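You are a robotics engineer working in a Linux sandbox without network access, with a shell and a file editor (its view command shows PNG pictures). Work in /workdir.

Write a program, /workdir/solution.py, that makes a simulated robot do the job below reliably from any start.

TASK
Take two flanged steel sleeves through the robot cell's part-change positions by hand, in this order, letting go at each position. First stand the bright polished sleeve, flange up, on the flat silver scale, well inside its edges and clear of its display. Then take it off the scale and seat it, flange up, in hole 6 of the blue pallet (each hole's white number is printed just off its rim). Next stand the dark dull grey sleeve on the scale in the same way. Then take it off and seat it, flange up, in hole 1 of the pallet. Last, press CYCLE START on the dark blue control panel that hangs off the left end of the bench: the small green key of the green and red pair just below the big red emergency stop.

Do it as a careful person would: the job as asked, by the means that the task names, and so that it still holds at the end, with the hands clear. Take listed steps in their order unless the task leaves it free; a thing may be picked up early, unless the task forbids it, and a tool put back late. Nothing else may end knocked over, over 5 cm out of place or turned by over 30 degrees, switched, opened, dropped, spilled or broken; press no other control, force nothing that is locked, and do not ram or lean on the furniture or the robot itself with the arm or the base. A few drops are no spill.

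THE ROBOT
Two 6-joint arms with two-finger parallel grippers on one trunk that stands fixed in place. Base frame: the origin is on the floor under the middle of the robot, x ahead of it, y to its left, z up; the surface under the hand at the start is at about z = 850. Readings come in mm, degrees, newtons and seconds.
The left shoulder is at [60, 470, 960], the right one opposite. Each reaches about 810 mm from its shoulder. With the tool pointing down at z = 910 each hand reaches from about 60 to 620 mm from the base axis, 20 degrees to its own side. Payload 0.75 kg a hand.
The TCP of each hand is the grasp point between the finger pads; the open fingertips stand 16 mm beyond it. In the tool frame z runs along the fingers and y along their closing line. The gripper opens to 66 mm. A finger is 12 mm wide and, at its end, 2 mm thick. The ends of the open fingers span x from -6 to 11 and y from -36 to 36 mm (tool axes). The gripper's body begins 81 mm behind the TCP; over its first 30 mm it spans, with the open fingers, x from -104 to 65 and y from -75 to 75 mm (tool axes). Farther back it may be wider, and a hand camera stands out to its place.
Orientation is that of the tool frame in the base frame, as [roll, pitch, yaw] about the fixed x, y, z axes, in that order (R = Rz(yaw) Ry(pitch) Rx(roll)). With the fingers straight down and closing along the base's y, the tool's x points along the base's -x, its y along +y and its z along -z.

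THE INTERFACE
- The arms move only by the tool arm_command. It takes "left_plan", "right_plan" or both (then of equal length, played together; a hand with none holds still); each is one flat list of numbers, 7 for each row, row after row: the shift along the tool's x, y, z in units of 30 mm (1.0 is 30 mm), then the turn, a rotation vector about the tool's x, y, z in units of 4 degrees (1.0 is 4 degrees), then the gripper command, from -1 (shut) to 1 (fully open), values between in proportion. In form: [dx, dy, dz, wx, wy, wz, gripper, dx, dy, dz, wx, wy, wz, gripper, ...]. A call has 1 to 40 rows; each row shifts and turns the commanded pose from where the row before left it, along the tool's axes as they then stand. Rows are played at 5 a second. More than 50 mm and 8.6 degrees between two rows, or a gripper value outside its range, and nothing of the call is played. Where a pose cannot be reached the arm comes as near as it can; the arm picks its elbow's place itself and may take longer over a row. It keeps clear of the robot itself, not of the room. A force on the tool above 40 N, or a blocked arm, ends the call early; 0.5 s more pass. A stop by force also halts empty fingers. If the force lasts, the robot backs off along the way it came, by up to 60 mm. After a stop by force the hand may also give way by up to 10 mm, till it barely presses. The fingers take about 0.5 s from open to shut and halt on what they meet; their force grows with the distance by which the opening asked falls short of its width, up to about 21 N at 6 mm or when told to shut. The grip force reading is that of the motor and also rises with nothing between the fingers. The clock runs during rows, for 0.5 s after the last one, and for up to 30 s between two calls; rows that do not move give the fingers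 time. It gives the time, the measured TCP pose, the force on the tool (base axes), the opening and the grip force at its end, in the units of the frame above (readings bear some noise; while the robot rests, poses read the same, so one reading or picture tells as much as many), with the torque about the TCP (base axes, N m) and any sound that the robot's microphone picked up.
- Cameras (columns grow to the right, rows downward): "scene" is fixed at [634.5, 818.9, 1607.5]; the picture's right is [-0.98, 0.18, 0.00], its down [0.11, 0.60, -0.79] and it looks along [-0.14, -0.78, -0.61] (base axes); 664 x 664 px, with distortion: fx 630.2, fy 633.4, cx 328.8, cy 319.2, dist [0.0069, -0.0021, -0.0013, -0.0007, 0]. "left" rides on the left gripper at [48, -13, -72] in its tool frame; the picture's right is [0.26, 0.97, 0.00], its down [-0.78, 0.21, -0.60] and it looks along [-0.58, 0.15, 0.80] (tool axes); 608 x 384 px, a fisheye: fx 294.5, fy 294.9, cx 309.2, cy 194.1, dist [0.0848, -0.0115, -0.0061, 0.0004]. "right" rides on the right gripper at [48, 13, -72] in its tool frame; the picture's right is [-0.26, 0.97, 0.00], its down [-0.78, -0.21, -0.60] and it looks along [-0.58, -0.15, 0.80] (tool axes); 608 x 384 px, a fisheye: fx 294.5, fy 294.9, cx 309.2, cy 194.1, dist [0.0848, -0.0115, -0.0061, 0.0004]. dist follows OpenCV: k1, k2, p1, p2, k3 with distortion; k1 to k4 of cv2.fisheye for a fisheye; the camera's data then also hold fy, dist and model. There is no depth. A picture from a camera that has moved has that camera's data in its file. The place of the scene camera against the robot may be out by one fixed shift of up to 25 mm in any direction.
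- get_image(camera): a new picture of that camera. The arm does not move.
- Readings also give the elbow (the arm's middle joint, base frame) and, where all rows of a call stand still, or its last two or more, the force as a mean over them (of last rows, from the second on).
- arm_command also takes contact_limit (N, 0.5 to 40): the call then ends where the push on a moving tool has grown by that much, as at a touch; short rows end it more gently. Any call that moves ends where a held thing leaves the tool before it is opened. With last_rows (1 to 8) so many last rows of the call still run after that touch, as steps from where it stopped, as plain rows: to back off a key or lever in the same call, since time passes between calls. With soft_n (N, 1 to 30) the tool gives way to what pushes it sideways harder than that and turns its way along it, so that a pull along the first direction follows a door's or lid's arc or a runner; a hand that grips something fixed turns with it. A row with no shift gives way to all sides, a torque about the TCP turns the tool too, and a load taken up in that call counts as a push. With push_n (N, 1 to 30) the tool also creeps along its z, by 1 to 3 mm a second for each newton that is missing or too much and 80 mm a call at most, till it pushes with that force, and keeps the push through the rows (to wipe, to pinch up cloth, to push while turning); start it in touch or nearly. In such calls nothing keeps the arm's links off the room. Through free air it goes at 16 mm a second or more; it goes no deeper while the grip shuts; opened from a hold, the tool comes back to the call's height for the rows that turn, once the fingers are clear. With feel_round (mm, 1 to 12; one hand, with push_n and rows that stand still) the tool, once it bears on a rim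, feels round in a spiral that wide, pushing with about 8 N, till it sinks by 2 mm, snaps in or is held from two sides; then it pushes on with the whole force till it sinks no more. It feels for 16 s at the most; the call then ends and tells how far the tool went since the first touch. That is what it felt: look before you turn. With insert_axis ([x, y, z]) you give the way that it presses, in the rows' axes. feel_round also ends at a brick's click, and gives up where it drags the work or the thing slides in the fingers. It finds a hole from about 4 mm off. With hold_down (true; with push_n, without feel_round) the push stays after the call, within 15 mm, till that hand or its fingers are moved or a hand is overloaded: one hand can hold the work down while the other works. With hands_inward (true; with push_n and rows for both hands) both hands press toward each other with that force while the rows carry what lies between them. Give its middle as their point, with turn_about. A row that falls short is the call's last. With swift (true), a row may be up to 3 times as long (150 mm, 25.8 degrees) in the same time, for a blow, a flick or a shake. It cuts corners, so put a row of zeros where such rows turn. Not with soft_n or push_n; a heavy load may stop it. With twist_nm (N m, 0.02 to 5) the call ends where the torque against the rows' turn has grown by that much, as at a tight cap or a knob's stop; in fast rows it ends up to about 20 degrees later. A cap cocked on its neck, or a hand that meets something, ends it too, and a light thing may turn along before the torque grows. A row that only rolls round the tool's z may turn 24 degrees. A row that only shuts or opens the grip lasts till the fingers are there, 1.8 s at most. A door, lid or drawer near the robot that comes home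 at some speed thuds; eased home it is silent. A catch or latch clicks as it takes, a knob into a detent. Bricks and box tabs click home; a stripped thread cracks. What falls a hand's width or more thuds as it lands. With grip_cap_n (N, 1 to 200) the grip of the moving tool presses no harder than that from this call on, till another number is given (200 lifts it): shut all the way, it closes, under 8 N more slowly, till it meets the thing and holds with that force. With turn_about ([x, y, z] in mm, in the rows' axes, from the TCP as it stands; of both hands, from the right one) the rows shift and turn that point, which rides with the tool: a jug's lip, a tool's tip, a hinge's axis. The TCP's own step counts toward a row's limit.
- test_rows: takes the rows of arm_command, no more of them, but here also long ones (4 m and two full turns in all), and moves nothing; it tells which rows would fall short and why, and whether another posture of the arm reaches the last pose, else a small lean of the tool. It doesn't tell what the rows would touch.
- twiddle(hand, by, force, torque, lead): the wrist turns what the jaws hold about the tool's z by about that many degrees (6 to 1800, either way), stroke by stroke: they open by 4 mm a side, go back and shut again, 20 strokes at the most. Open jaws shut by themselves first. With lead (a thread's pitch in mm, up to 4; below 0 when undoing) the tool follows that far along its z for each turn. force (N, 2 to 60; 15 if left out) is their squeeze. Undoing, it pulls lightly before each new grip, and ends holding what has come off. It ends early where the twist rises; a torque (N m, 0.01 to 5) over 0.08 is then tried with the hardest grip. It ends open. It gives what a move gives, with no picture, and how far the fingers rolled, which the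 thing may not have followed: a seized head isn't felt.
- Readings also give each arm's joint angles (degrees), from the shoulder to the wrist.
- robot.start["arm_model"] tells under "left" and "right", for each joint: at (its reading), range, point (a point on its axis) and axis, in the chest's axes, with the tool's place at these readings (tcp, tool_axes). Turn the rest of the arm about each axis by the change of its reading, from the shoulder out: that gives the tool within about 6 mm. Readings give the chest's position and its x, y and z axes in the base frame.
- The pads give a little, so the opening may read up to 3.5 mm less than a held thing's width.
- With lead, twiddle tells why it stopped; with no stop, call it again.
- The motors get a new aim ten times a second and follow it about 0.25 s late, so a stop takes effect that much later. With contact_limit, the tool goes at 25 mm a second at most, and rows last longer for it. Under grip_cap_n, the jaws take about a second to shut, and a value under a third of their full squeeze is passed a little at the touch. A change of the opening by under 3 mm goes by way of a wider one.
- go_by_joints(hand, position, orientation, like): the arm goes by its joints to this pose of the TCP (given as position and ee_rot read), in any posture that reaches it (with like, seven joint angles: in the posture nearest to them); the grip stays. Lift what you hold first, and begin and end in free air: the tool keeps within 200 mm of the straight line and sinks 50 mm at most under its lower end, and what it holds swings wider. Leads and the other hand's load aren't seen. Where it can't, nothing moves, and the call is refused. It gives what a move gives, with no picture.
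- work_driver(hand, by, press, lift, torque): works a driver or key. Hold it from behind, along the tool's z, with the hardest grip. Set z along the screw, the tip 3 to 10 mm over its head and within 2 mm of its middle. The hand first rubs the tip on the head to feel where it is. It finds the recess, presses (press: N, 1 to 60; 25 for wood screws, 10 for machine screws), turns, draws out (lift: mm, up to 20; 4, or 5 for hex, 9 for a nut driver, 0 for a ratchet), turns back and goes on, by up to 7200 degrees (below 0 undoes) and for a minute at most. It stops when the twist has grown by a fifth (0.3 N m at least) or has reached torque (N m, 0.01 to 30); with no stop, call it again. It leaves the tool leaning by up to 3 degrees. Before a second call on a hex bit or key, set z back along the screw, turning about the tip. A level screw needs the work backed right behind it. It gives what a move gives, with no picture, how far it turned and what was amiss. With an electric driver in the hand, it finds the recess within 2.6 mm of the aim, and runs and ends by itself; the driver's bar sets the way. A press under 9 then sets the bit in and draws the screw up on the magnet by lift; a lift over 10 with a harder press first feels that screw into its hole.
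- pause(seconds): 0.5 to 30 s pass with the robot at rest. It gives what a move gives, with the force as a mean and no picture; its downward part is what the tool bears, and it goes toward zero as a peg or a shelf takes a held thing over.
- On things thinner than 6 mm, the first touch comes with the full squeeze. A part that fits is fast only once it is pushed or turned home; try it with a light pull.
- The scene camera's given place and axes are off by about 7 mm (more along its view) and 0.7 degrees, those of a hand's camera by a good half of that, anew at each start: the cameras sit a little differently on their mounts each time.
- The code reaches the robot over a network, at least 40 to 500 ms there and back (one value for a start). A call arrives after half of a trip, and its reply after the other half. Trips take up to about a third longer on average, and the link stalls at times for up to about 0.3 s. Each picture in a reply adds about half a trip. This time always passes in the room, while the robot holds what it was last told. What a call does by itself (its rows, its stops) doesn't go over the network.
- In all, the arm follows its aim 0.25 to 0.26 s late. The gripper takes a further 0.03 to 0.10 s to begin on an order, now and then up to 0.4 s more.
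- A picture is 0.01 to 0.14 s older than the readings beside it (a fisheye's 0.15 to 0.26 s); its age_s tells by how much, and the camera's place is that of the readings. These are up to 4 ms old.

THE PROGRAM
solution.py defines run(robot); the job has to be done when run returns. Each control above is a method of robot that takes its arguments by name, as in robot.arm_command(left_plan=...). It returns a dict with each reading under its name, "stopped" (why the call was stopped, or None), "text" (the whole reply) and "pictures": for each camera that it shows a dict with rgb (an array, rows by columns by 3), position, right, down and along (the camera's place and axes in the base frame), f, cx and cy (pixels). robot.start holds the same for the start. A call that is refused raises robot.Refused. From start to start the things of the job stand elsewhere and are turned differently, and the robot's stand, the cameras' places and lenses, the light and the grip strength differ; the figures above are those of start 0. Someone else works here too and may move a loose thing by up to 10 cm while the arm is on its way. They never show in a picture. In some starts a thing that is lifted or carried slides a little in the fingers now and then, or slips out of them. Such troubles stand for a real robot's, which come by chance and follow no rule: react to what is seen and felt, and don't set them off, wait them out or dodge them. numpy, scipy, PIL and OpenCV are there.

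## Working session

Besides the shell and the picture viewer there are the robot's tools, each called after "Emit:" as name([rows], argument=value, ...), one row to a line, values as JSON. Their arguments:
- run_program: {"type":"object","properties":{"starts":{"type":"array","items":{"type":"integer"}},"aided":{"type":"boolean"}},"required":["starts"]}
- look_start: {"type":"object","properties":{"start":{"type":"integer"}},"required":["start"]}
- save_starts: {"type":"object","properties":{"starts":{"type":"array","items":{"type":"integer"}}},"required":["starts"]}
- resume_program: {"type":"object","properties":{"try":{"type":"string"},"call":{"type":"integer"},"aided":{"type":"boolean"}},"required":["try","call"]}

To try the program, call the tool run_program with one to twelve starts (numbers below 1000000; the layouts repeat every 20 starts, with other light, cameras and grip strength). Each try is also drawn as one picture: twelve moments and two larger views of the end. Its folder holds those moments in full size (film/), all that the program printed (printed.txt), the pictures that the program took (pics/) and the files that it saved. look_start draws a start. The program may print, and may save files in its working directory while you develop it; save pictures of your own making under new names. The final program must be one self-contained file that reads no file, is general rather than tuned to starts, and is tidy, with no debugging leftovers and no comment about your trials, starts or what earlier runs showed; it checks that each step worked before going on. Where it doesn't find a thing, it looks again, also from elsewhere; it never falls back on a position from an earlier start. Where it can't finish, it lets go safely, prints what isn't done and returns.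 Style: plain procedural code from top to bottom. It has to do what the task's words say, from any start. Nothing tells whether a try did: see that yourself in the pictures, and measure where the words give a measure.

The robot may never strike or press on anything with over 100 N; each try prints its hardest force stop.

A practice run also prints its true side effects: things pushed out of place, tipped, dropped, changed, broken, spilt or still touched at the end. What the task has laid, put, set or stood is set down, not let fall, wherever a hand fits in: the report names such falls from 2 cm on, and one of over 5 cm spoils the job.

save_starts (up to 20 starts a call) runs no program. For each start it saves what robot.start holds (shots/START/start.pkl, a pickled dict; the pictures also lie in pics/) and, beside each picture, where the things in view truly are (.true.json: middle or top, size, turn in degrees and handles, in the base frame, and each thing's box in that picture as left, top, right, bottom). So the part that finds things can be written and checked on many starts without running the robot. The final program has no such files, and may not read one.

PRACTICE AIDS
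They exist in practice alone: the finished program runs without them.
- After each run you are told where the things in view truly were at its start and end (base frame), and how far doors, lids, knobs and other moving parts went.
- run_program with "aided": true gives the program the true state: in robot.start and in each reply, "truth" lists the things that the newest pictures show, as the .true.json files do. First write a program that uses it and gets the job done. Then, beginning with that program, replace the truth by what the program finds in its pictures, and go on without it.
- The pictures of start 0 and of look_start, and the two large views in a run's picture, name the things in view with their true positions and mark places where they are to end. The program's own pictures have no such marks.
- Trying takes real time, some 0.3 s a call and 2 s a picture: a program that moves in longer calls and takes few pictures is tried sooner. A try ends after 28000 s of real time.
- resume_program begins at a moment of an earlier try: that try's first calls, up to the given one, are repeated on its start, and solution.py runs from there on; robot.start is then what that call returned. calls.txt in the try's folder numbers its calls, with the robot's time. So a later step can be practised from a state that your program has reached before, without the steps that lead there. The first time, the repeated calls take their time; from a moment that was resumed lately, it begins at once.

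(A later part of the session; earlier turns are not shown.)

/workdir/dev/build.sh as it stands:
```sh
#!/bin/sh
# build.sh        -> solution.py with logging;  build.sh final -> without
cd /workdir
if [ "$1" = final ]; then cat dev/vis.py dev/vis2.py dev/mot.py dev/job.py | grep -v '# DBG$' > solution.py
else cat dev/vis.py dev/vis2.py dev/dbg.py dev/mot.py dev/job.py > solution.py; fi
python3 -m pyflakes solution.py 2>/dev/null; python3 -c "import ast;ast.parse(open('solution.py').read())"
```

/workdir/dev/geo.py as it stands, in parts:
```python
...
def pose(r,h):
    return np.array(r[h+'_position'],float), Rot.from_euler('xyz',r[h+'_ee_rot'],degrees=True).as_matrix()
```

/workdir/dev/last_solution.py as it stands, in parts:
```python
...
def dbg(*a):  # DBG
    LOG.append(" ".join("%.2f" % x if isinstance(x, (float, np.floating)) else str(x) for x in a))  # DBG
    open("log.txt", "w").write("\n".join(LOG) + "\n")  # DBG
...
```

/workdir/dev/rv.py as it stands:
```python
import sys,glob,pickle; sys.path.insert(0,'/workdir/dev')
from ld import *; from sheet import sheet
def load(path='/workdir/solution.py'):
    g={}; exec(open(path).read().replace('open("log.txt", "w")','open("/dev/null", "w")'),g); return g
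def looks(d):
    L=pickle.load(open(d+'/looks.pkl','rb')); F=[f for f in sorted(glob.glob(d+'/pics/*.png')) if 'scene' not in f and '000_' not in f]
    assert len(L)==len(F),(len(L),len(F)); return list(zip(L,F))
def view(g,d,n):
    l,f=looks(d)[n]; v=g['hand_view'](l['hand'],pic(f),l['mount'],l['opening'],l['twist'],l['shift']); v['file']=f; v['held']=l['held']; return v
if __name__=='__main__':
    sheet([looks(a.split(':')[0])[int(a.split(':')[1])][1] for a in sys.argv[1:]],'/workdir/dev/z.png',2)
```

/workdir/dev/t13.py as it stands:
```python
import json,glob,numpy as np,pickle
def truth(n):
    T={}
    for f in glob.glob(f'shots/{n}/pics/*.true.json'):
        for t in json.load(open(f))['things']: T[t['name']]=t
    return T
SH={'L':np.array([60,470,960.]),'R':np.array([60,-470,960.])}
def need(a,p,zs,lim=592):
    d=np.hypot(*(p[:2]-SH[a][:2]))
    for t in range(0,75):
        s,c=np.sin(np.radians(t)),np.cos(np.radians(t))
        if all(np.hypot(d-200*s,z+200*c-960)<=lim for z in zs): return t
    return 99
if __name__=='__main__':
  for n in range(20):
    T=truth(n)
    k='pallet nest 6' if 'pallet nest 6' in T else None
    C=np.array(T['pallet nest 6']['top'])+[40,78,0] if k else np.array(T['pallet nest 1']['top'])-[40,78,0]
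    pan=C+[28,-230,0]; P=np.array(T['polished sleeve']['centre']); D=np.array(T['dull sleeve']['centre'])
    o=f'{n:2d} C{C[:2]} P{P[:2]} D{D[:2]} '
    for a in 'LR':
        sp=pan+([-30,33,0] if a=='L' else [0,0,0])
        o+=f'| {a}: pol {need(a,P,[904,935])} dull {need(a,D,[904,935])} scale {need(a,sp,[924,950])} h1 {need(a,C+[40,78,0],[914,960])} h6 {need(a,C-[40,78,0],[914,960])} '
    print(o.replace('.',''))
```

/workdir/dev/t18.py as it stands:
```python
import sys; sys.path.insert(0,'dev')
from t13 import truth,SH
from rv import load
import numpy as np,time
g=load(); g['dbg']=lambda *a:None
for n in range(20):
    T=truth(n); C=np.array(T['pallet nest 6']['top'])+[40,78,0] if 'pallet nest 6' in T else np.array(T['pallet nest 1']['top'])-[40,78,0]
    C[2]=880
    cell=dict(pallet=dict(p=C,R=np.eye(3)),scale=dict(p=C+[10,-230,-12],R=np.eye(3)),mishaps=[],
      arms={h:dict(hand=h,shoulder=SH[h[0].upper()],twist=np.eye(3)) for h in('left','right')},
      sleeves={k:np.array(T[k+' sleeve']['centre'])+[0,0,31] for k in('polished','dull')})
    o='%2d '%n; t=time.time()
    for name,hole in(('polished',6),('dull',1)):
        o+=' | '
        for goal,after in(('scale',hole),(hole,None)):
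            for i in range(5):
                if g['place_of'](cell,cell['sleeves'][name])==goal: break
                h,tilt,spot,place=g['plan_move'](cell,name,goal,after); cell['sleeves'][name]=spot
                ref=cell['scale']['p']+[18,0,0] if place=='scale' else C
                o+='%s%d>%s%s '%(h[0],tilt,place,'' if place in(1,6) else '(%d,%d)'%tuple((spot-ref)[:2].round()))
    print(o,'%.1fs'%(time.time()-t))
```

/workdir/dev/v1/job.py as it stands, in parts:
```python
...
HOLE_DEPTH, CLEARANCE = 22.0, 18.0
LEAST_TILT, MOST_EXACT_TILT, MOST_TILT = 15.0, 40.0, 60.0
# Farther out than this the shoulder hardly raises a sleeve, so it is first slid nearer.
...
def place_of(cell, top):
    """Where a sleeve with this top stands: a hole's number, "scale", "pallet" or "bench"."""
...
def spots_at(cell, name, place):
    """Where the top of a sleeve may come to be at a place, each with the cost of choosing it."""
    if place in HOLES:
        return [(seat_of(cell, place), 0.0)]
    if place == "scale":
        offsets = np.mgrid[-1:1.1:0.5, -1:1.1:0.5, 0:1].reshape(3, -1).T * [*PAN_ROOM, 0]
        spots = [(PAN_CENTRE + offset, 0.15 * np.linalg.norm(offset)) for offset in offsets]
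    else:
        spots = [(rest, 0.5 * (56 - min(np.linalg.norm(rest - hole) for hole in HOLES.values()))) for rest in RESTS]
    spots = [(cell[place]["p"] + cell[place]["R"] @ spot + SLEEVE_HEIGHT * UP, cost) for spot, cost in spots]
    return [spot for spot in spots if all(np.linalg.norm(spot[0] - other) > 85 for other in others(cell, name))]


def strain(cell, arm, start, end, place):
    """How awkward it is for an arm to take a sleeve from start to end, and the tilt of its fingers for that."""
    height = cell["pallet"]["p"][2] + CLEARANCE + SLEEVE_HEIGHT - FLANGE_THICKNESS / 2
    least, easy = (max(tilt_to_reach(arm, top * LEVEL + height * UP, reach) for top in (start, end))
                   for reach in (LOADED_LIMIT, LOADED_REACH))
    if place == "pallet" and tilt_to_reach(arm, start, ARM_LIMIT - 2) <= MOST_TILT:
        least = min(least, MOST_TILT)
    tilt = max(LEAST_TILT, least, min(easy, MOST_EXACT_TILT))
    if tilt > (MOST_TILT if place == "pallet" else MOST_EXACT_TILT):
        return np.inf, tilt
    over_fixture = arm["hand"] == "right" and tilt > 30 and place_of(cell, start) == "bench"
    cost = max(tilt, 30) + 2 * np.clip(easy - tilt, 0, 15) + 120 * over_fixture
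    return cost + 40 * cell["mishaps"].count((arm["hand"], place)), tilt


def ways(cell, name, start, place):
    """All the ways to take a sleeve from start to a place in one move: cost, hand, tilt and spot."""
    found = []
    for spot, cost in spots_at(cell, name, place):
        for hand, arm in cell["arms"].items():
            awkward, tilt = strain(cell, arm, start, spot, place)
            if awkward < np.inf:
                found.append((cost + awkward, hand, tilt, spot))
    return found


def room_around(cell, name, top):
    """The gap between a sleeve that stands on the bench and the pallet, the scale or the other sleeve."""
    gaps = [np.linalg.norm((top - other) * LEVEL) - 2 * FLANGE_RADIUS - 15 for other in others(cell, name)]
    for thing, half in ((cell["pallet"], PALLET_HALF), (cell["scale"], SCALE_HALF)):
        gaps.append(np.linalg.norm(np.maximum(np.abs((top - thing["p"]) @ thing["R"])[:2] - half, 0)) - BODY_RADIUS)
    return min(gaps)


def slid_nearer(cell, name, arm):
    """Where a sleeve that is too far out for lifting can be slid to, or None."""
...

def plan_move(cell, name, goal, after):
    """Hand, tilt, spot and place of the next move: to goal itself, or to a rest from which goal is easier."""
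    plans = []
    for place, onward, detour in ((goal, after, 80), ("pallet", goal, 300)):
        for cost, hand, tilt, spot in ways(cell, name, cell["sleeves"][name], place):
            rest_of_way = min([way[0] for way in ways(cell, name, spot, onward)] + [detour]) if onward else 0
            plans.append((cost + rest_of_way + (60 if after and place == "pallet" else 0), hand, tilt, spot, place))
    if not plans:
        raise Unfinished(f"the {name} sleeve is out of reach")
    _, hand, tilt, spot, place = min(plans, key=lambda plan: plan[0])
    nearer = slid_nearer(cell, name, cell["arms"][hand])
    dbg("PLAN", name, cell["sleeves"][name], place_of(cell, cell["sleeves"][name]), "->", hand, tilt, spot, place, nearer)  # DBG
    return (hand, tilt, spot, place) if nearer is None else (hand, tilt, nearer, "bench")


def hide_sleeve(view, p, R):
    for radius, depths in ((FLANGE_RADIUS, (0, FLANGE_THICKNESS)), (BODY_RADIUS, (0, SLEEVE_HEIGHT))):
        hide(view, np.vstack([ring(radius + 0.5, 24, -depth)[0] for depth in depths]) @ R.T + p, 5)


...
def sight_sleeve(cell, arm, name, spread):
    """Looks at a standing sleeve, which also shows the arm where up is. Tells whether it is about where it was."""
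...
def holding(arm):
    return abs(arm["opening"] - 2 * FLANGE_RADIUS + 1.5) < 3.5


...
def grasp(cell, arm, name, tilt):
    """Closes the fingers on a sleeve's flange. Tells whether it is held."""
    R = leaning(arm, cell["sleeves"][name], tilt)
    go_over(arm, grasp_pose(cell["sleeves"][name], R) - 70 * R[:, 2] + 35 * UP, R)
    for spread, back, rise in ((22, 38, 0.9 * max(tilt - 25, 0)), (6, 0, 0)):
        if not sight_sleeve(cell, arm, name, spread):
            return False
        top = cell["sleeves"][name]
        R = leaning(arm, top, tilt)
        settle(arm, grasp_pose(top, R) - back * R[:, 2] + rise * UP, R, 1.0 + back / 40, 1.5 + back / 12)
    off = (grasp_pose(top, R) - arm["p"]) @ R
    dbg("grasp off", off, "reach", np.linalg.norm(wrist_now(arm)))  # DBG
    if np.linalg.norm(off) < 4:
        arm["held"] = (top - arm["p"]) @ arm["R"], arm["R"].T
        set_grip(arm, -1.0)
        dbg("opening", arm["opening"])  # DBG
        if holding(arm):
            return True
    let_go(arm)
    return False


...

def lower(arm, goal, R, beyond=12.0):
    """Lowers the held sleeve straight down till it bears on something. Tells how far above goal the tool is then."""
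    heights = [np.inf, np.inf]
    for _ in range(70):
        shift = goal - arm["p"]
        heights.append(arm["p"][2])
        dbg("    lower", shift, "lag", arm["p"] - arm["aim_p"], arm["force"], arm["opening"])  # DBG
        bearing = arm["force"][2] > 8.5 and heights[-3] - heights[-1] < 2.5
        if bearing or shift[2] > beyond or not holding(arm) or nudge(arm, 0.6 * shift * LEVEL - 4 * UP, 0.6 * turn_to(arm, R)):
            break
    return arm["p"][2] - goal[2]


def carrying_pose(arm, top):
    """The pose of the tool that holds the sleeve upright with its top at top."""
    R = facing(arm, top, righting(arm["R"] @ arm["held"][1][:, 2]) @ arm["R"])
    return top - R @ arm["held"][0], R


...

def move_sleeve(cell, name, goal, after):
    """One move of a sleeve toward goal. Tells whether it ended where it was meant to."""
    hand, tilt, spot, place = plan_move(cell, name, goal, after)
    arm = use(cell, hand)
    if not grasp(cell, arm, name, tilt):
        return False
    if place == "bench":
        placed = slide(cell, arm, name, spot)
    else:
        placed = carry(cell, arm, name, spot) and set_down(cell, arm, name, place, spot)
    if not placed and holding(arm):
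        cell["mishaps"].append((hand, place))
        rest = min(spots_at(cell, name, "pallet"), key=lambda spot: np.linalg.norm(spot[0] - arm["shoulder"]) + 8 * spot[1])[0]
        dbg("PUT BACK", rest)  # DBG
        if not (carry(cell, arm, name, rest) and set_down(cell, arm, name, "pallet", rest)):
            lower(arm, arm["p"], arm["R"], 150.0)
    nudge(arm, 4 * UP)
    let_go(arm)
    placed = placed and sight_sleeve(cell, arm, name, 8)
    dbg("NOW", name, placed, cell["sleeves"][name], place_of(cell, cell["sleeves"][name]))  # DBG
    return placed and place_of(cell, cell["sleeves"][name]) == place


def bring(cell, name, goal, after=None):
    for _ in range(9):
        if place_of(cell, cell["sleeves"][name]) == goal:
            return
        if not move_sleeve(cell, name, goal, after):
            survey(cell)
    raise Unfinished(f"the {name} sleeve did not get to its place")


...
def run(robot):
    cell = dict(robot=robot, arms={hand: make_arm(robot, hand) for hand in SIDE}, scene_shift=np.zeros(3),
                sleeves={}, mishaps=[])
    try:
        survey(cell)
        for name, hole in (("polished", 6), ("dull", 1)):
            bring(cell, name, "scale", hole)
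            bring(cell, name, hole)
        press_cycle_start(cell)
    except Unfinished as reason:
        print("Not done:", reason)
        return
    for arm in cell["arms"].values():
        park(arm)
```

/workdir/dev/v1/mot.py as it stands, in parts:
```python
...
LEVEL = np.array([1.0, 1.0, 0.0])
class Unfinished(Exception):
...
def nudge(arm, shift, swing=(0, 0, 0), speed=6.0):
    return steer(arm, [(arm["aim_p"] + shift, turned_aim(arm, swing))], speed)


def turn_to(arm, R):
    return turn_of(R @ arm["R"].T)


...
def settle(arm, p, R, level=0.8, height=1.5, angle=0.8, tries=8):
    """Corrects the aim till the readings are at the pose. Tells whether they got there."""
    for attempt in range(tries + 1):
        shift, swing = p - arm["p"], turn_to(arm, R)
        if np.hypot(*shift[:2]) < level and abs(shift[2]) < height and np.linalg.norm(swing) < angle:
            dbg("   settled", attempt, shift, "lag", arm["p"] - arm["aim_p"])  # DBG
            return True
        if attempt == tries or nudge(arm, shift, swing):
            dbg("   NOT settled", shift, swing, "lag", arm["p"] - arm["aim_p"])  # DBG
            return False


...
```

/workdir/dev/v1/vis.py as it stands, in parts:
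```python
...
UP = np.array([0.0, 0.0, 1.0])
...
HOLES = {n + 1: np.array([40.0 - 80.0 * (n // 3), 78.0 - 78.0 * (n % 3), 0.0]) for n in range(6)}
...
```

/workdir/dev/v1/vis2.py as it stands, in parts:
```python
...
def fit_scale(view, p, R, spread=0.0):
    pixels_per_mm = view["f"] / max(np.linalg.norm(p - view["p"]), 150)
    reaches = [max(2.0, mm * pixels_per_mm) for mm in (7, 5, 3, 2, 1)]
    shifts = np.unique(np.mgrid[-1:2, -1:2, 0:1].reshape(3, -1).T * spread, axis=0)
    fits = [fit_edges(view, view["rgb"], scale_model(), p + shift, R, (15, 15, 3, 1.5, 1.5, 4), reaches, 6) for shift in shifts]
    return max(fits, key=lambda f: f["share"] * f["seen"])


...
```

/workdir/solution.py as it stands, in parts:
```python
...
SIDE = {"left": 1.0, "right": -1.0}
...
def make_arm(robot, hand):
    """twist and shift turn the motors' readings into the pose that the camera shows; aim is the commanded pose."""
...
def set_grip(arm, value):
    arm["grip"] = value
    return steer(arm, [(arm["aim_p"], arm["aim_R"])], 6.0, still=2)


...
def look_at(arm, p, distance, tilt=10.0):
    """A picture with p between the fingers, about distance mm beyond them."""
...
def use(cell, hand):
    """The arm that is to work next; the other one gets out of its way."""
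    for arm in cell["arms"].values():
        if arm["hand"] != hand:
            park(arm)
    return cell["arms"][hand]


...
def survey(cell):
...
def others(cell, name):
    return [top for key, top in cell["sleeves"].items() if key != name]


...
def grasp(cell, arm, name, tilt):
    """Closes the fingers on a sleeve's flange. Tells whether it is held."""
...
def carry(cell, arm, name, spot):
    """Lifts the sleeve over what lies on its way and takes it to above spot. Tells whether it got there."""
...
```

```bash
cd /workdir && python3 - <<'E'
j=open('dev/job.py').read()
j=j.replace('''LEAST_TILT, MOST_EXACT_TILT, MOST_TILT = 15.0, 40.0, 60.0''','''# How far the fingers lean at least, and at most when seating, when standing on the scale and when reaching out.
LEAST_TILT, SEATING_TILT, STANDING_TILT, MOST_TILT = 15.0, 32.0, 40.0, 60.0''')
j=j.replace('''    tilt = max(LEAST_TILT, least, min(easy, MOST_EXACT_TILT))
    if tilt > (MOST_TILT if place == "pallet" else MOST_EXACT_TILT):
''','''    limit = SEATING_TILT if place in HOLES else STANDING_TILT
    tilt = max(LEAST_TILT, least, min(easy, limit))
    if tilt > (MOST_TILT if place == "pallet" else limit):
''')
j=j.replace('2 * np.clip(easy - tilt, 0, 15)','8 * np.clip(easy - tilt, 0, 12)')
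j=j.replace('(goal, after, 80)','(goal, after, 110)')
a=j.index('def lower('); b=j.index('def carrying_pose(')
j=j[:a]+'''def lower(arm, goal, R, beyond=12.0):
    """Lowers the held sleeve straight down till it bears on something. Tells how far above goal the tool is then."""
    sinking, stalls = False, 0
    for _ in range(70):
        shift, height = goal - arm["p"], arm["p"][2]
        dbg("    lower", shift, "lag", arm["p"] - arm["aim_p"], arm["force"], arm["opening"])  # DBG
        if stalls >= (1 if arm["force"][2] > 8.5 else 3) or shift[2] > beyond or not holding(arm):
            break
        steering = 0.0 if stalls else 0.6
        if nudge(arm, steering * shift * LEVEL - 4 * UP, steering * turn_to(arm, R)):
            break
        sunk = height - arm["p"][2]
        sinking = sinking or sunk > 2.5 or arm["force"][2] > 8.5
        stalls = stalls + 1 if sinking and sunk < 1.3 else 0
    return arm["p"][2] - goal[2]


'''+j[b:]
j=j.replace('''    if np.linalg.norm(off) < 4:
''','''    if (np.abs(off) < [4.5, 3, 6]).all():
''')
j=j.replace('sight_sleeve(cell, arm, name, 8)','sight_sleeve(cell, arm, name, 14)')
open('dev/job.py','w').write(j)
m=open('dev/mot.py').read()
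m=m.replace('''    """Corrects the aim till the readings are at the pose. Tells whether they got there."""''','''    """Corrects the aim till the readings are at the pose, coming from above, since a shoulder that has to rise again
    sticks. Tells whether they got there."""''')
m=m.replace('''        if attempt == tries or nudge(arm, shift, swing):''','''        if attempt == tries or nudge(arm, shift + min(8.0, 0.2 * np.linalg.norm(shift)) * UP, swing):''')
open('dev/mot.py','w').write(m)
E
dev/build.sh; python3 dev/t18.py | sed 's/pallet/p/g; s/scale/S/g; s/bench/b/g; s/([-0-9,]*)//g' | cut -c1-150; python3 - <<'E'
import cv2
a=cv2.imread('/workdir/runs/012_start8/pics/219_left.png')[0:240,190:450]
b=cv2.imread('/workdir/runs/008_start9/pics/097_right.png')[130:230,295:395]
import numpy as np
a=cv2.resize(a,None,fx=2.5,fy=2.5,interpolation=cv2.INTER_CUBIC); b=cv2.resize(b,(600,600),interpolation=cv2.INTER_CUBIC)
cv2.imwrite('/workdir/dev/z.png',np.hstack([np.clip(a*1.6,0,255).astype(np.uint8),b]))
E
```

```text
 0  | l19>p r19>S r15>6  | l46>b l29>p l15>p l15>p l15>p l15>1  1.9s
 1  | l24>p r21>S r15>6  | l59>b l29>p l15>p l15>p l15>p l15>1  2.0s
 2  | l31>p r15>S r15>6  | l60>b l28>p l15>p l15>p l15>p l15>1  2.1s
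 3  | l17>p r17>S r15>6  | l41>b l29>p l15>p l15>p l15>p l15>1  1.8s
 4  | l16>p r19>S r15>6  | l40>b l29>p r19>S r32>1  1.4s
 5  | l26>p r24>S r15>6  | l51>b l29>p l17>p l17>p l17>p l17>1  2.0s
 6  | l15>p r39>S r23>6  | l56>b l28>p l19>p l19>p l19>p l19>1  1.5s
 7  | l29>p r21>S r15>6  | l44>b l28>p l20>p l20>p l20>p l20>1  1.9s
 8  | l22>p r28>S r15>6  | l60>b l32>p l22>p l22>p l22>p l22>1  1.6s
 9  | l40>S r17>6  | l21>p l15>p l15>p l15>p l15>p l15>1  1.9s
10  | l16>p r16>S r15>6  | l46>b l29>p l15>p l15>p l15>p l15>1  2.1s
11  | l21>p r29>S r15>6  | l46>b l29>p l28>p l28>p l28>p l28>1  1.7s
12  | l15>p r27>S r15>6  | l50>b l36>p l15>p l15>p l15>p l15>1  1.9s
13  | l15>p r27>S r15>6  | l29>p l15>p l15>p l15>p l15>p l15>1  2.3s
14  | l38>S r22>6  | l41>b l38>S l38>p l15>1  1.0s
15  | l31>p r20>S r15>6  | l55>b l36>p l15>p l15>p l15>p l15>1  2.0s
16  | l15>p r30>S r16>6  | l35>p l15>p l15>p l15>p l15>p l15>1  2.4s
17  | l19>p r19>S r15>6  | l58>b l28>p l15>p l15>p l15>p l15>1  2.1s
18  | l15>p r20>S r15>6  | l60>b l28>p l15>p l15>p l15>p l15>1  2.4s
19  | l40>S r15>6  | l15>p l15>p l15>p l15>p l15>p l15>1  2.0s
```

View /workdir/dev/z.png

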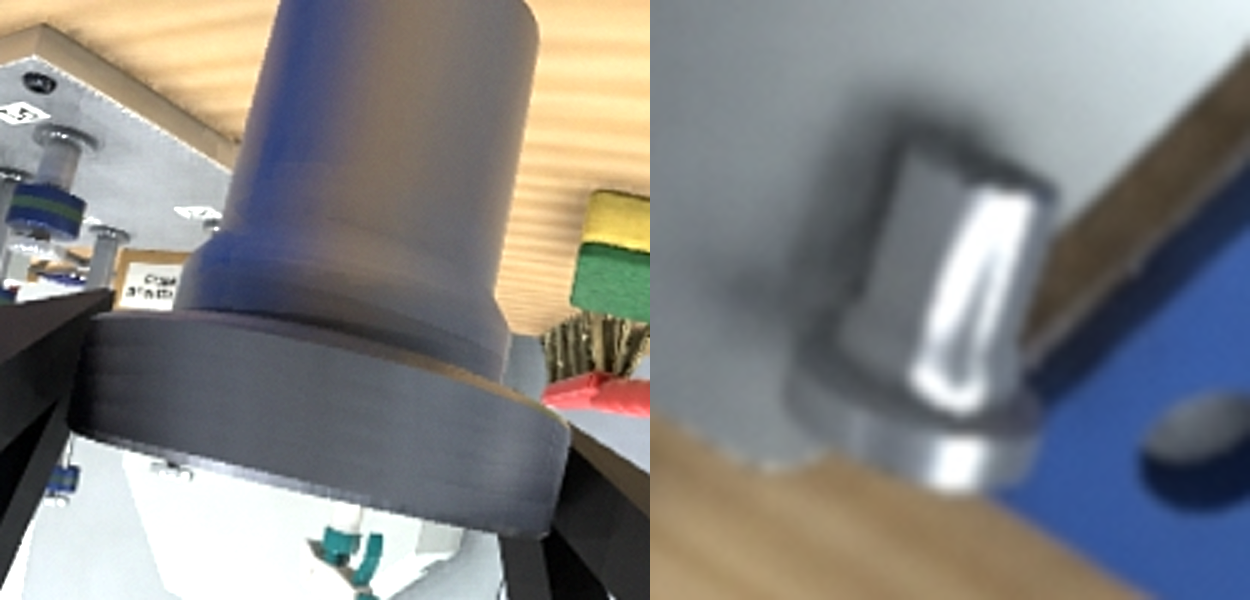

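```bash
cd /workdir && python3 - <<'E'
j=open('dev/job.py').read()
a=j.index('def ways('); b=j.index('def room_around(')
j=j[:a]+'''def easiest_way(cell, name, start, goals, may_rest, known):
    """Cost and first move (hand, tilt, spot, place) of the easiest way to take a sleeve from start through the goals."""
    key = (*start, len(goals), may_rest)
    if goals and key not in known:
        plans = [(np.inf, None)]
        for place, onward in ((goals[0], goals[1:]), ("pallet", goals))[:1 + may_rest]:
            for spot, cost in spots_at(cell, name, place):
                cost += easiest_way(cell, name, spot, onward, place != "pallet", known)[0]
                for hand, arm in cell["arms"].items():
                    awkward, tilt = strain(cell, arm, start, spot, place)
                    plans.append((cost + awkward, (hand, tilt, spot, place)))
        known[key] = min(plans, key=lambda plan: plan[0])
    return known.get(key, (0.0, None))


'''+j[b:]
a=j.index('def plan_move('); b=j.index('def hide_sleeve(')
j=j[:a]+'''def plan_move(cell, name, goals):
    """Hand, tilt, spot and place of the next move of a sleeve."""
    move = easiest_way(cell, name, cell["sleeves"][name], goals, True, {})[1]
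    if move is None:
        raise Unfinished(f"the {name} sleeve is out of reach")
    hand, tilt, spot, place = move
    nearer = slid_nearer(cell, name, cell["arms"][hand])
    dbg("PLAN", name, cell["sleeves"][name], place_of(cell, cell["sleeves"][name]), "->", hand, tilt, spot, place, nearer)  # DBG
    return move if nearer is None else (hand, tilt, nearer, "bench")


'''+j[b:]
j=j.replace('cost = max(tilt, 30) + 8','cost = 15 + max(tilt, 30) + 8')
j=j.replace('np.mgrid[-1:1.1:0.5, -1:1.1:0.5, 0:1]','np.mgrid[-1:2, -1:2, 0:1]')
j=j.replace('def move_sleeve(cell, name, goal, after):\n    """One move of a sleeve toward goal.','def move_sleeve(cell, name, goals):\n    """One move of a sleeve toward the first of its goals.')
j=j.replace('plan_move(cell, name, goal, after)','plan_move(cell, name, goals)')
j=j.replace('''def bring(cell, name, goal, after=None):
    for _ in range(9):
        if place_of(cell, cell["sleeves"][name]) == goal:
            return
        if not move_sleeve(cell, name, goal, after):''','''def bring(cell, name, goals):
    for _ in range(10):
        if place_of(cell, cell["sleeves"][name]) == goals[0]:
            return
        if not move_sleeve(cell, name, goals):''')
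j=j.replace('bring(cell, name, "scale", hole)','bring(cell, name, ("scale", hole))').replace('bring(cell, name, hole)','bring(cell, name, (hole,))')
open('dev/job.py','w').write(j)
t=open('dev/t18.py').read()
t=t.replace("g['plan_move'](cell,name,goal,after)","g['plan_move'](cell,name,(goal,after) if after else (goal,))")
open('dev/t18.py','w').write(t)
E
dev/build.sh; python3 dev/t18.py | sed 's/pallet/p/g; s/scale/S/g; s/bench([-0-9,]*)/b/g; s/(0,0)//g' | cut -c1-150
```

```text
 0  | l19>p(0,-39) r19>S r15>6  | l46>b l29>p r28>S r28>p l15>1  0.6s
 1  | l24>p(0,-39) r21>S r15>6  | l59>b l29>p r30>S r30>p l15>1  0.7s
 2  | l31>p(0,-39) r15>S r15>6  | l60>b l28>p(0,39) r25>S r25>p(0,39) l15>1  0.6s
 3  | l17>p(0,-39) r17>S r15>6  | l41>b l29>p(0,39) r36>S r36>p(0,39) l15>1  0.7s
 4  | l16>p(0,39) r19>S r15>6  | l40>b l29>p(0,39) r19>S r32>1  0.6s
 5  | l26>p(0,-39) r24>S r15>6  | l51>b l29>p r33>S r33>p l17>1  0.8s
 6  | l15>p(0,-39) r39>S r23>6  | l56>b l28>p(40,-39) r40>S r40>p(40,-39) l19>1  0.8s
 7  | l29>p(0,-39) r21>S r15>6  | l44>b l28>p r30>S r30>p l20>1  0.8s
 8  | l22>p(0,39) r28>S r15>6  | l60>b l32>p(0,39) r28>S r28>p(0,39) l22>1  0.6s
 9  | l15>p(0,-39) r31>S r17>6  | l40>S(-24,27) r37>p(40,-39) l15>1  0.5s
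10  | l16>p(0,-39) r16>S r15>6  | r40>b r29>S r35>p(0,39) l15>1  0.4s
11  | l21>p(0,-39) r29>S r15>6  | l46>b l29>p(40,-39) r35>S r35>p(40,-39) l28>1  0.6s
12  | l15>p(0,-39) r27>S r15>6  | r36>S r33>p(40,-39) l15>1  0.4s
13  | l15>p(0,-39) r27>S r15>6  | l29>p(40,-39) r33>S r33>p(40,-39) l15>1  0.6s
14  | l38>S(-24,27) r22>6  | l41>b l38>S(-24,27) l32>1  0.4s
15  | l31>p(0,-39) r20>S r15>6  | l55>b l36>p(0,39) r37>S r37>p(0,39) l15>1  0.6s
16  | l15>p(0,-39) r30>S r16>6  | l40>S(-24,27) r36>p(40,-39) l15>1  0.4s
17  | l19>p(0,-39) r19>S r15>6  | l58>b l28>p r28>S r28>p l15>1  0.6s
18  | l15>p(0,-39) r20>S r15>6  | l60>b l28>p r30>S r30>p l15>1  0.6s
19  | l15>p(0,-39) r28>S r15>6  | l40>S(-24,27) r33>p(40,-39) l15>1  0.4s
```

```bash
cd /workdir && sed -i 's/120 \* over_fixture/250 * over_fixture/' dev/job.py && dev/build.sh; python3 dev/t18.py | sed 's/pallet/p/g; s/scale/S/g; s/bench([-0-9,]*)/b/g; s/(0,0)//g' | cut -c1-150 | sed -n '11p;13p'; cat dev/ld.py; python3 - <<'E'
import json
d=json.load(open('/workdir/shots/9/pics/000_scene.true.json'))
print([t for t in d['things'] if 'sleeve' in t['name']])
E
```

```text
10  | l16>p(0,-39) r16>S r15>6  | l46>b l29>p(0,39) r35>S r35>p(0,39) l15>1  0.7s
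12  | l15>p(0,-39) r27>S r15>6  | l50>b l36>p(40,-39) r33>S r33>p(40,-39) l15>1  0.6s
import json,cv2,numpy as np,glob,pickle
def pic(path):
    d=json.load(open(path[:-4]+'.json')); d={k:(np.array(v) if isinstance(v,list) else v) for k,v in d.items()}
    d['rgb']=cv2.imread(path)[:,:,::-1].copy(); return d
def draw(im,uv,col,s=1,closed=True):
    cv2.polylines(im,[np.round(((uv+0.5)*s-0.5)*16).astype(np.int32)],closed,col,1,cv2.LINE_AA,4)
def dots(im,uv,col,s=1):
    for u in uv: cv2.circle(im,tuple(np.round(((u+0.5)*s-0.5)*16).astype(int).tolist()),16,col,-1,cv2.LINE_AA,4)
def big(p,s,gamma=0.7):
    return cv2.resize((255*(p['rgb'][:,:,::-1]/255.)**gamma).astype(np.uint8),None,fx=s,fy=s,interpolation=cv2.INTER_CUBIC)
np.set_printoptions(suppress=True,linewidth=200,precision=1)
[{'name': 'polished sleeve', 'centre': [380.0, 174.0, 889.0], 'size': [58.0, 58.0, 62.0], 'yaw': -90.0, 'tilt': 0, 'foot_top_z': [858.0, 920.0], 'box': [276, 397, 306, 428]}, {'name': 'dull sleeve', 'centre': [489.0, 110.0, 881.0], 'size': [58.0, 58.0, 62.0], 'yaw': 146.0, 'tilt': 0, 'foot_top_z': [850.0, 912.0], 'box': [281, 350, 309, 384]}]
```

```bash
cd /workdir && cat > dev/exp5.py <<'E'


def run(robot):
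    import pickle
    cell = dict(robot=robot, arms={hand: make_arm(robot, hand) for hand in SIDE}, scene_shift=np.zeros(3), sleeves={}, mishaps=[])
    survey(cell)
    rng = np.random.default_rng(int(abs(robot.start["pictures"]["scene"]["position"][0]) * 10))
    data = []
    def shot(arm, p, dist, name):
        look_at(arm, p, dist, 5.0)
        r = robot.get_image(camera=arm["hand"])
        data.append(dict(name=name, hand=arm["hand"], pic=r["pictures"][arm["hand"]], mount=arm["mount"], opening=arm["opening"], twist=arm["twist"], shift=arm["shift"],
                         truth=[t for t in r["truth"] if "sleeve" in t["name"]], pallet=cell["pallet"], scale=cell["scale"], at=p, dist=dist))
        pickle.dump(data, open("drops.pkl", "wb"))
        return [t for t in r["truth"] if t["name"].startswith(name)]
    for name in ("polished", "dull"):
        for attempt in range(4):
            arm = use(cell, "left")
            if slid_nearer(cell, name, arm) is not None:
                move_sleeve(cell, name, ("scale", 1))
            if not grasp(cell, arm, name, 38.0):
                survey(cell); continue
            while True:
                side = rng.integers(4)
                off = [(83.5, rng.uniform(-119, 119)), (rng.uniform(-60, 83), -119), (rng.uniform(-60, 83), -135), (rng.uniform(-60, 60), rng.uniform(-100, 100))][side]
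                spot = cell["pallet"]["p"] + [*off, 62] + [*rng.uniform(-10, 10, 2), 0]
                if np.linalg.norm((spot - arm["shoulder"]) * LEVEL) < 635 and all(np.linalg.norm((spot - o) * LEVEL) > 110 for o in others(cell, name)):
                    break
            carry(cell, arm, name, spot)
            set_grip(arm, 1.0); arm["held"] = None
            nudge(arm, 50 * UP, speed=15.0)
            t = shot(arm, spot - 40 * UP, 190, name)
            print(name, (spot - cell["pallet"]["p"]).round(), [(x["centre"], x["tilt"], x["yaw"]) for x in t], "pallet", cell["pallet"]["p"].round())
            if t and t[0]["tilt"] < 3:
                cell["sleeves"][name] = np.array(t[0]["centre"]) + [0, 0, 31]
                continue
            if t:
                cell["sleeves"][name] = c = np.array(t[0]["centre"])
                shot(arm, c, 110, name)
                shot(use(cell, "right"), c + [*rng.uniform(-50, 50, 2), 0], 200, name)
            break
E
dev/build.sh; cat dev/exp5.py >> solution.py
```

```text
(no output)
```

Emit:
run_program(starts=[24,29,33,36], aided=true)

```text
start 24: the program ran to its end; ended at 399 s after 227 calls; force stops 0; side effects: none; picture: runs/016_start24/film.png
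truly, at the start (base frame, mm): polished sleeve middle [412.0, 131.0, 881.0], turned -147.0 degrees; bench scale pan top [368.0, -262.0, 868.0], turned -90.0 degrees; pallet nest 6 top [300.0, -110.0, 858.0], turned -90.0 degrees; dull sleeve middle [491.0, 14.0, 881.0], turned -54.0 degrees; pallet nest 1 top [380.0, 46.0, 858.0], turned -90.0 degrees; cycle start key middle [780.0, 374.0, 1118.0], slid to -0.0 (shut 0.0, open 2.0); bench scale tare button middle [264.0, -317.0, 869.0], slid to -0.0 (shut 0.0, open 2.0); path clear button middle [540.0, -488.0, 916.0], slid to -0.0 (shut 0.0, open 4.0); path selector middle [555.0, -435.0, 919.0], turned to 40.0 degrees (shut 0.0, open 120.0); fixture key middle [487.0, -240.0, 941.0], turned -90.0 degrees; touch pad five middle [535.0, -340.0, 911.0], slid to -0.0 (shut 0.0, open 5.0); bench scale middle [350.0, -262.0, 859.0], turned -90.0 degrees; fixture key ring middle [471.0, -240.0, 930.0], turned to 0.0 degrees (shut 0.0, open 360.0); fixture key switch middle [501.0, -240.0, 941.0], turned to -0.0 degrees (shut 0.0, open 90.0); plain spare fixture key middle [471.0, -240.0, 909.0], turned to 0.0 degrees (shut 0.0, open 80.0); touch pad six middle [655.0, -360.0, 991.0], slid to -0.0 (shut 0.0, open 5.0)
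truly, at the end (base frame, mm): polished sleeve middle [320.0, -105.0, 904.0], turned -170.0 degrees; pallet nest 6 top [300.0, -110.0, 858.0], turned -90.0 degrees; dull sleeve middle [484.0, 66.0, 874.0], turned 109.0 degrees; pallet nest 1 top [380.0, 46.0, 858.0], turned -90.0 degrees; cycle start key middle [780.0, 374.0, 1118.0], slid to -0.0 (shut 0.0, open 2.0); parts pallet middle [340.0, -32.0, 865.0], turned -90.0 degrees; touch pad one middle [545.0, -140.0, 921.0], slid to -0.0 (shut 0.0, open 5.0); fixture key middle [487.0, -240.0, 941.0], turned -90.0 degrees; fixture key switch middle [501.0, -240.0, 941.0], turned to -0.0 degrees (shut 0.0, open 90.0); plain spare fixture key middle [471.0, -240.0, 909.0], turned to 0.0 degrees (shut 0.0, open 80.0); touch pad three middle [585.0, -240.0, 961.0], slid to -0.0 (shut 0.0, open 5.0); touch pad two middle [685.0, -150.0, 1021.0], slid to -0.0 (shut 0.0, open 5.0); bench scale middle [350.0, -262.0, 859.0], turned -90.0 degrees; sponge middle [690.0, 100.0, 866.0]; touch pad five middle [535.0, -340.0, 911.0], slid to -0.0 (shut 0.0, open 5.0); touch pad four middle [700.0, -280.0, 1071.0], slid to -0.0 (shut 0.0, open 5.0)
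truly, parts that move: cycle start key slides from 0 (shut) to 2 (open) mm: -0 at the start, -0 to -0 on the way, -0 at the end; bench scale tare button slides from 0 (shut) to 2 (open) mm: -0 at the start, -0 to -0 on the way, -0 at the end; path clear button slides from 0 (shut) to 4 (open) mm: -0 at the start, -0 to -0 on the way, -0 at the end; path selector turns from 0 (shut) to 120 (open) degrees: 40 at the start, 40 to 40 on the way, 40 at the end; touch pad five slides from 0 (shut) to 5 (open) mm: -0 at the start, -0 to -0 on the way, -0 at the end; fixture key ring turns from 0 (shut) to 360 (open) degrees: 0 at the start, 0 to 0 on the way, 0 at the end; fixture key switch turns from 0 (shut) to 90 (open) degrees: -0 at the start, -0 to -0 on the way, -0 at the end; plain spare fixture key turns from 0 (shut) to 80 (open) degrees: 0 at the start, 0 to 0 on the way, 0 at the end
polished [-34.  53.  62.] [([312.0, 23.0, 911.0], 0, -163.0)] pallet [339. -26. 879.]
polished [-60.  46.  62.] [([285.0, 13.0, 911.0], 0, -167.0)] pallet [339. -26. 879.]
polished [-31. -32.  62.] [([320.0, -105.0, 904.0], 76, -170.0)] pallet [339. -26. 879.]
dull [ 6. 55. 62.] [([348.0, 20.0, 911.0], 0, -65.0)] pallet [339. -26. 879.]
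dull [80. 19. 62.] [([484.0, 66.0, 874.0], 76, 109.0)] pallet [339. -26. 879.]

start 29: the program ran to its end; ended at 173 s after 108 calls; force stops 0; side effects: none; picture: runs/016_start29/film.png
truly, at the start (base frame, mm): polished sleeve middle [380.0, 174.0, 889.0], turned -90.0 degrees; bench scale pan top [368.0, -134.0, 868.0], turned -90.0 degrees; pallet nest 6 top [300.0, 18.0, 858.0], turned -90.0 degrees; dull sleeve middle [489.0, 110.0, 881.0], turned 146.0 degrees; cycle start key middle [780.0, 374.0, 1118.0], slid to -0.0 (shut 0.0, open 2.0); path clear button middle [540.0, -488.0, 916.0], slid to -0.0 (shut 0.0, open 4.0); path selector middle [555.0, -435.0, 919.0], turned to 40.0 degrees (shut 0.0, open 120.0); fixture key middle [487.0, -240.0, 941.0], turned -90.0 degrees; touch pad five middle [535.0, -340.0, 911.0], slid to -0.0 (shut 0.0, open 5.0); fixture key ring middle [471.0, -240.0, 930.0], turned to 0.0 degrees (shut 0.0, open 360.0); fixture key switch middle [501.0, -240.0, 941.0], turned to -0.0 degrees (shut 0.0, open 90.0); plain spare fixture key middle [471.0, -240.0, 909.0], turned to 0.0 degrees (shut 0.0, open 80.0); parts pallet middle [340.0, 96.0, 865.0], turned -90.0 degrees; bench scale tare button middle [264.0, -189.0, 869.0], slid to -0.0 (shut 0.0, open 2.0); touch pad six middle [655.0, -360.0, 991.0], slid to -0.0 (shut 0.0, open 5.0); touch pad three middle [585.0, -240.0, 961.0], slid to -0.0 (shut 0.0, open 5.0)
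truly, at the end (base frame, mm): polished sleeve middle [340.0, -57.0, 890.0], turned -136.0 degrees; bench scale pan top [368.0, -134.0, 868.0], turned -90.0 degrees; pallet nest 6 top [300.0, 18.0, 858.0], turned -90.0 degrees; dull sleeve middle [564.0, 65.0, 881.0], turned 17.0 degrees; pallet nest 1 top [380.0, 174.0, 858.0], turned -90.0 degrees; cycle start key middle [780.0, 374.0, 1118.0], slid to -0.0 (shut 0.0, open 2.0); touch pad one middle [545.0, -140.0, 921.0], slid to -0.0 (shut 0.0, open 5.0); fixture key middle [487.0, -240.0, 941.0], turned -90.0 degrees; bench scale middle [350.0, -134.0, 859.0], turned -90.0 degrees; plain spare fixture key middle [471.0, -240.0, 909.0], turned to 0.0 degrees (shut 0.0, open 80.0); touch pad three middle [585.0, -240.0, 961.0], slid to -0.0 (shut 0.0, open 5.0); touch pad two middle [685.0, -150.0, 1021.0], slid to -0.0 (shut 0.0, open 5.0); parts pallet middle [340.0, 96.0, 865.0], turned -90.0 degrees; sponge middle [690.0, 100.0, 866.0]; touch pad five middle [535.0, -340.0, 911.0], slid to -0.0 (shut 0.0, open 5.0); path selector middle [555.0, -435.0, 919.0], turned to 40.0 degrees (shut 0.0, open 120.0)
truly, parts that move: cycle start key slides from 0 (shut) to 2 (open) mm: -0 at the start, -0 to -0 on the way, -0 at the end; path clear button slides from 0 (shut) to 4 (open) mm: -0 at the start, -0 to -0 on the way, -0 at the end; path selector turns from 0 (shut) to 120 (open) degrees: 40 at the start, 40 to 40 on the way, 40 at the end; touch pad five slides from 0 (shut) to 5 (open) mm: -0 at the start, -0 to -0 on the way, -0 at the end; fixture key ring turns from 0 (shut) to 360 (open) degrees: 0 at the start, 0 to 0 on the way, 0 at the end; fixture key switch turns from 0 (shut) to 90 (open) degrees: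 -0 at the start, -0 to -0 on the way, -0 at the end; plain spare fixture key turns from 0 (shut) to 80 (open) degrees: 0 at the start, 0 to 0 on the way, 0 at the end; bench scale tare button slides from 0 (shut) to 2 (open) mm: -0 at the start, -0 to -0 on the way, -0 at the end
polished [ -37. -128.   62.] [([340.0, -57.0, 890.0], 72, -136.0)] pallet [335. 102. 881.]
dull [ 93. -32.  62.] [([564.0, 65.0, 881.0], 180, 17.0)] pallet [335. 102. 881.]

start 33: the program crashed; ended at 198 s after 120 calls; force stops 0; side effects: raw on the floor; picture: runs/016_start33/film.png
truly, at the start (base frame, mm): polished sleeve middle [451.0, 168.0, 881.0], turned -34.0 degrees; bench scale pan top [368.0, -149.0, 868.0], turned -90.0 degrees; pallet nest 6 top [300.0, 3.0, 858.0], turned -90.0 degrees; dull sleeve middle [504.0, 81.0, 881.0], turned -107.0 degrees; pallet nest 1 top [380.0, 159.0, 858.0], turned -90.0 degrees; cycle start key middle [780.0, 374.0, 1118.0], slid to -0.0 (shut 0.0, open 2.0); path clear button middle [540.0, -488.0, 916.0], slid to -0.0 (shut 0.0, open 4.0); path selector middle [555.0, -435.0, 919.0], turned to 40.0 degrees (shut 0.0, open 120.0); fixture key middle [487.0, -240.0, 941.0], turned -90.0 degrees; touch pad five middle [535.0, -340.0, 911.0], slid to -0.0 (shut 0.0, open 5.0); fixture key ring middle [471.0, -240.0, 930.0], turned to 0.0 degrees (shut 0.0, open 360.0); plain spare fixture key middle [471.0, -240.0, 909.0], turned to 0.0 degrees (shut 0.0, open 80.0); bench scale tare button middle [264.0, -204.0, 869.0], slid to -0.0 (shut 0.0, open 2.0); touch pad six middle [655.0, -360.0, 991.0], slid to -0.0 (shut 0.0, open 5.0); touch pad three middle [585.0, -240.0, 961.0], slid to -0.0 (shut 0.0, open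 5.0); parts pallet middle [340.0, 81.0, 865.0], turned -90.0 degrees
truly, at the end (base frame, mm): polished sleeve middle [491.0, 42.0, 873.0], turned 95.0 degrees; bench scale pan top [368.0, -149.0, 868.0], turned -90.0 degrees; pallet nest 6 top [300.0, 3.0, 858.0], turned -90.0 degrees; dull sleeve middle [238.0, 482.0, 24.0], turned 29.0 degrees; pallet nest 1 top [380.0, 159.0, 858.0], turned -90.0 degrees; cycle start key middle [780.0, 374.0, 1118.0], slid to -0.0 (shut 0.0, open 2.0); path clear button middle [540.0, -488.0, 916.0], slid to -0.0 (shut 0.0, open 4.0); path selector middle [555.0, -435.0, 919.0], turned to 40.0 degrees (shut 0.0, open 120.0); fixture key middle [487.0, -240.0, 941.0], turned -90.0 degrees; touch pad five middle [535.0, -340.0, 911.0], slid to -0.0 (shut 0.0, open 5.0); fixture key switch middle [501.0, -240.0, 941.0], turned to -0.0 degrees (shut 0.0, open 90.0); plain spare fixture key middle [471.0, -240.0, 909.0], turned to 0.0 degrees (shut 0.0, open 80.0); bench scale tare button middle [264.0, -203.0, 869.0], slid to -0.0 (shut 0.0, open 2.0); touch pad six middle [655.0, -360.0, 991.0], slid to -0.0 (shut 0.0, open 5.0); touch pad three middle [585.0, -240.0, 961.0], slid to -0.0 (shut 0.0, open 5.0); parts pallet middle [340.0, 81.0, 865.0], turned -90.0 degrees
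truly, parts that move: cycle start key slides from 0 (shut) to 2 (open) mm: -0 at the start, -0 to -0 on the way, -0 at the end; path clear button slides from 0 (shut) to 4 (open) mm: -0 at the start, -0 to -0 on the way, -0 at the end; path selector turns from 0 (shut) to 120 (open) degrees: 40 at the start, 40 to 40 on the way, 40 at the end; touch pad five slides from 0 (shut) to 5 (open) mm: -0 at the start, -0 to -0 on the way, -0 at the end; fixture key ring turns from 0 (shut) to 360 (open) degrees: 0 at the start, 0 to 0 on the way, 0 at the end; plain spare fixture key turns from 0 (shut) to 80 (open) degrees: 0 at the start, 0 to 0 on the way, 0 at the end; bench scale tare button slides from 0 (shut) to 2 (open) mm: -0 at the start, -0 to -0 on the way, -0 at the end; touch pad six slides from 0 (shut) to 5 (open) mm: -0 at the start, -0 to -0 on the way, -0 at the end
polished [-2. 17. 62.] [([340.0, 97.0, 911.0], 0, -48.0)] pallet [342.  79. 877.]
polished [ 80. -80.  62.] [([491.0, 42.0, 873.0], 76, 95.0)] pallet [342.  79. 877.]
dull [ 82. 112.  62.] [([238.0, 482.0, 24.0], 76, 29.0)] pallet [342.  79. 877.]
Traceback (most recent call last):
  File "solution.py", line 1332, in run
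    shot(arm, c, 110, name)
    ~~~~^^^^^^^^^^^^^^^^^^^
  File "solution.py", line 1303, in shot
    look_at(arm, p, dist, 5.0)
    ~~~~~~~^^^^^^^^^^^^^^^^^^^
  File "solution.py", line 723, in look_at
    go_over(arm, place, R)
    ~~~~~~~^^^^^^^^^^^^^^^
  File "solution.py", line 683, in go_over
    return travel(arm, rise + [(p * LEVEL + height * UP, R), (p, R)])
  File "solution.py", line 645, in travel
    return steer(arm, [(p + 9 * UP, arm["twist"].T @ R) for p, R in poses], speed)
  File "solution.py", line 629, in steer
    reply = go_by_joints(arm, end, goal_R)
  File "solution.py", line 601, in go_by_joints
    return arm["robot"].go_by_joints(hand=arm["hand"], position=(p - arm["shift"]).tolist(), orientation=angles.tolist(), like=like)
           ~~~~~~~~~~~~~~~~~~~~~~~~~^^^^^^^^^^^^^^^^^^^^^^^^^^^^^^^^^^^^^^^^^^^^^^^^^^^^^^^^^^^^^^^^^^^^^^^^^^^^^^^^^^^^^^^^^^^^^^^^
Refused: it found no way there; nothing moved

start 36: the program ran to its end; ended at 185 s after 102 calls; force stops 0; side effects: raw is still touched; picture: runs/016_start36/film.png
truly, at the start (base frame, mm): polished sleeve middle [380.0, 170.0, 889.0], turned -90.0 degrees; bench scale pan top [368.0, -138.0, 868.0], turned -90.0 degrees; pallet nest 6 top [300.0, 14.0, 858.0], turned -90.0 degrees; dull sleeve middle [495.0, 40.0, 881.0], turned -155.0 degrees; pallet nest 1 top [380.0, 170.0, 858.0], turned -90.0 degrees; cycle start key middle [780.0, 374.0, 1118.0], slid to -0.0 (shut 0.0, open 2.0); path clear button middle [540.0, -488.0, 916.0], slid to -0.0 (shut 0.0, open 4.0); path selector middle [555.0, -435.0, 919.0], turned to 40.0 degrees (shut 0.0, open 120.0); fixture key middle [487.0, -240.0, 941.0], turned -90.0 degrees; touch pad five middle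 [535.0, -340.0, 911.0], slid to -0.0 (shut 0.0, open 5.0); fixture key ring middle [471.0, -240.0, 930.0], turned to 0.0 degrees (shut 0.0, open 360.0); fixture key switch middle [501.0, -240.0, 941.0], turned to -0.0 degrees (shut 0.0, open 90.0); plain spare fixture key middle [471.0, -240.0, 909.0], turned to 0.0 degrees (shut 0.0, open 80.0); bench scale tare button middle [264.0, -193.0, 869.0], slid to -0.0 (shut 0.0, open 2.0); touch pad six middle [655.0, -360.0, 991.0], slid to -0.0 (shut 0.0, open 5.0); parts pallet middle [340.0, 92.0, 865.0], turned -90.0 degrees
truly, at the end (base frame, mm): polished sleeve middle [378.0, -87.0, 892.0], turned -100.0 degrees; bench scale pan top [368.0, -138.0, 868.0], turned -90.0 degrees; pallet nest 6 top [300.0, 14.0, 858.0], turned -90.0 degrees; dull sleeve middle [160.0, 157.0, 849.0], turned -84.0 degrees; pallet nest 1 top [380.0, 170.0, 858.0], turned -90.0 degrees; cycle start key middle [780.0, 374.0, 1118.0], slid to -0.0 (shut 0.0, open 2.0); parts pallet middle [340.0, 92.0, 865.0], turned -90.0 degrees; bench scale middle [350.0, -138.0, 859.0], turned -90.0 degrees; bench scale tare button middle [264.0, -193.0, 869.0], slid to -0.0 (shut 0.0, open 2.0); touch pad one middle [545.0, -140.0, 921.0], slid to -0.0 (shut 0.0, open 5.0)
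truly, parts that move: cycle start key slides from 0 (shut) to 2 (open) mm: -0 at the start, -0 to -0 on the way, -0 at the end; path clear button slides from 0 (shut) to 4 (open) mm: -0 at the start, -0 to -0 on the way, -0 at the end; path selector turns from 0 (shut) to 120 (open) degrees: 40 at the start, 40 to 40 on the way, 40 at the end; touch pad five slides from 0 (shut) to 5 (open) mm: -0 at the start, -0 to -0 on the way, -0 at the end; fixture key ring turns from 0 (shut) to 360 (open) degrees: 0 at the start, 0 to 0 on the way, 0 at the end; fixture key switch turns from 0 (shut) to 90 (open) degrees: -0 at the start, -0 to -0 on the way, -0 at the end; plain spare fixture key turns from 0 (shut) to 80 (open) degrees: 0 at the start, 0 to 0 on the way, 0 at the end; bench scale tare button slides from 0 (shut) to 2 (open) mm: -0 at the start, -0 to -0 on the way, -0 at the end
polished [  34. -127.   62.] [([378.0, -87.0, 892.0], 76, -100.0)] pallet [342.  91. 876.]
dull [-37.  82.  62.] [([160.0, 157.0, 849.0], 91, -84.0)] pallet [342.  91. 876.]
```

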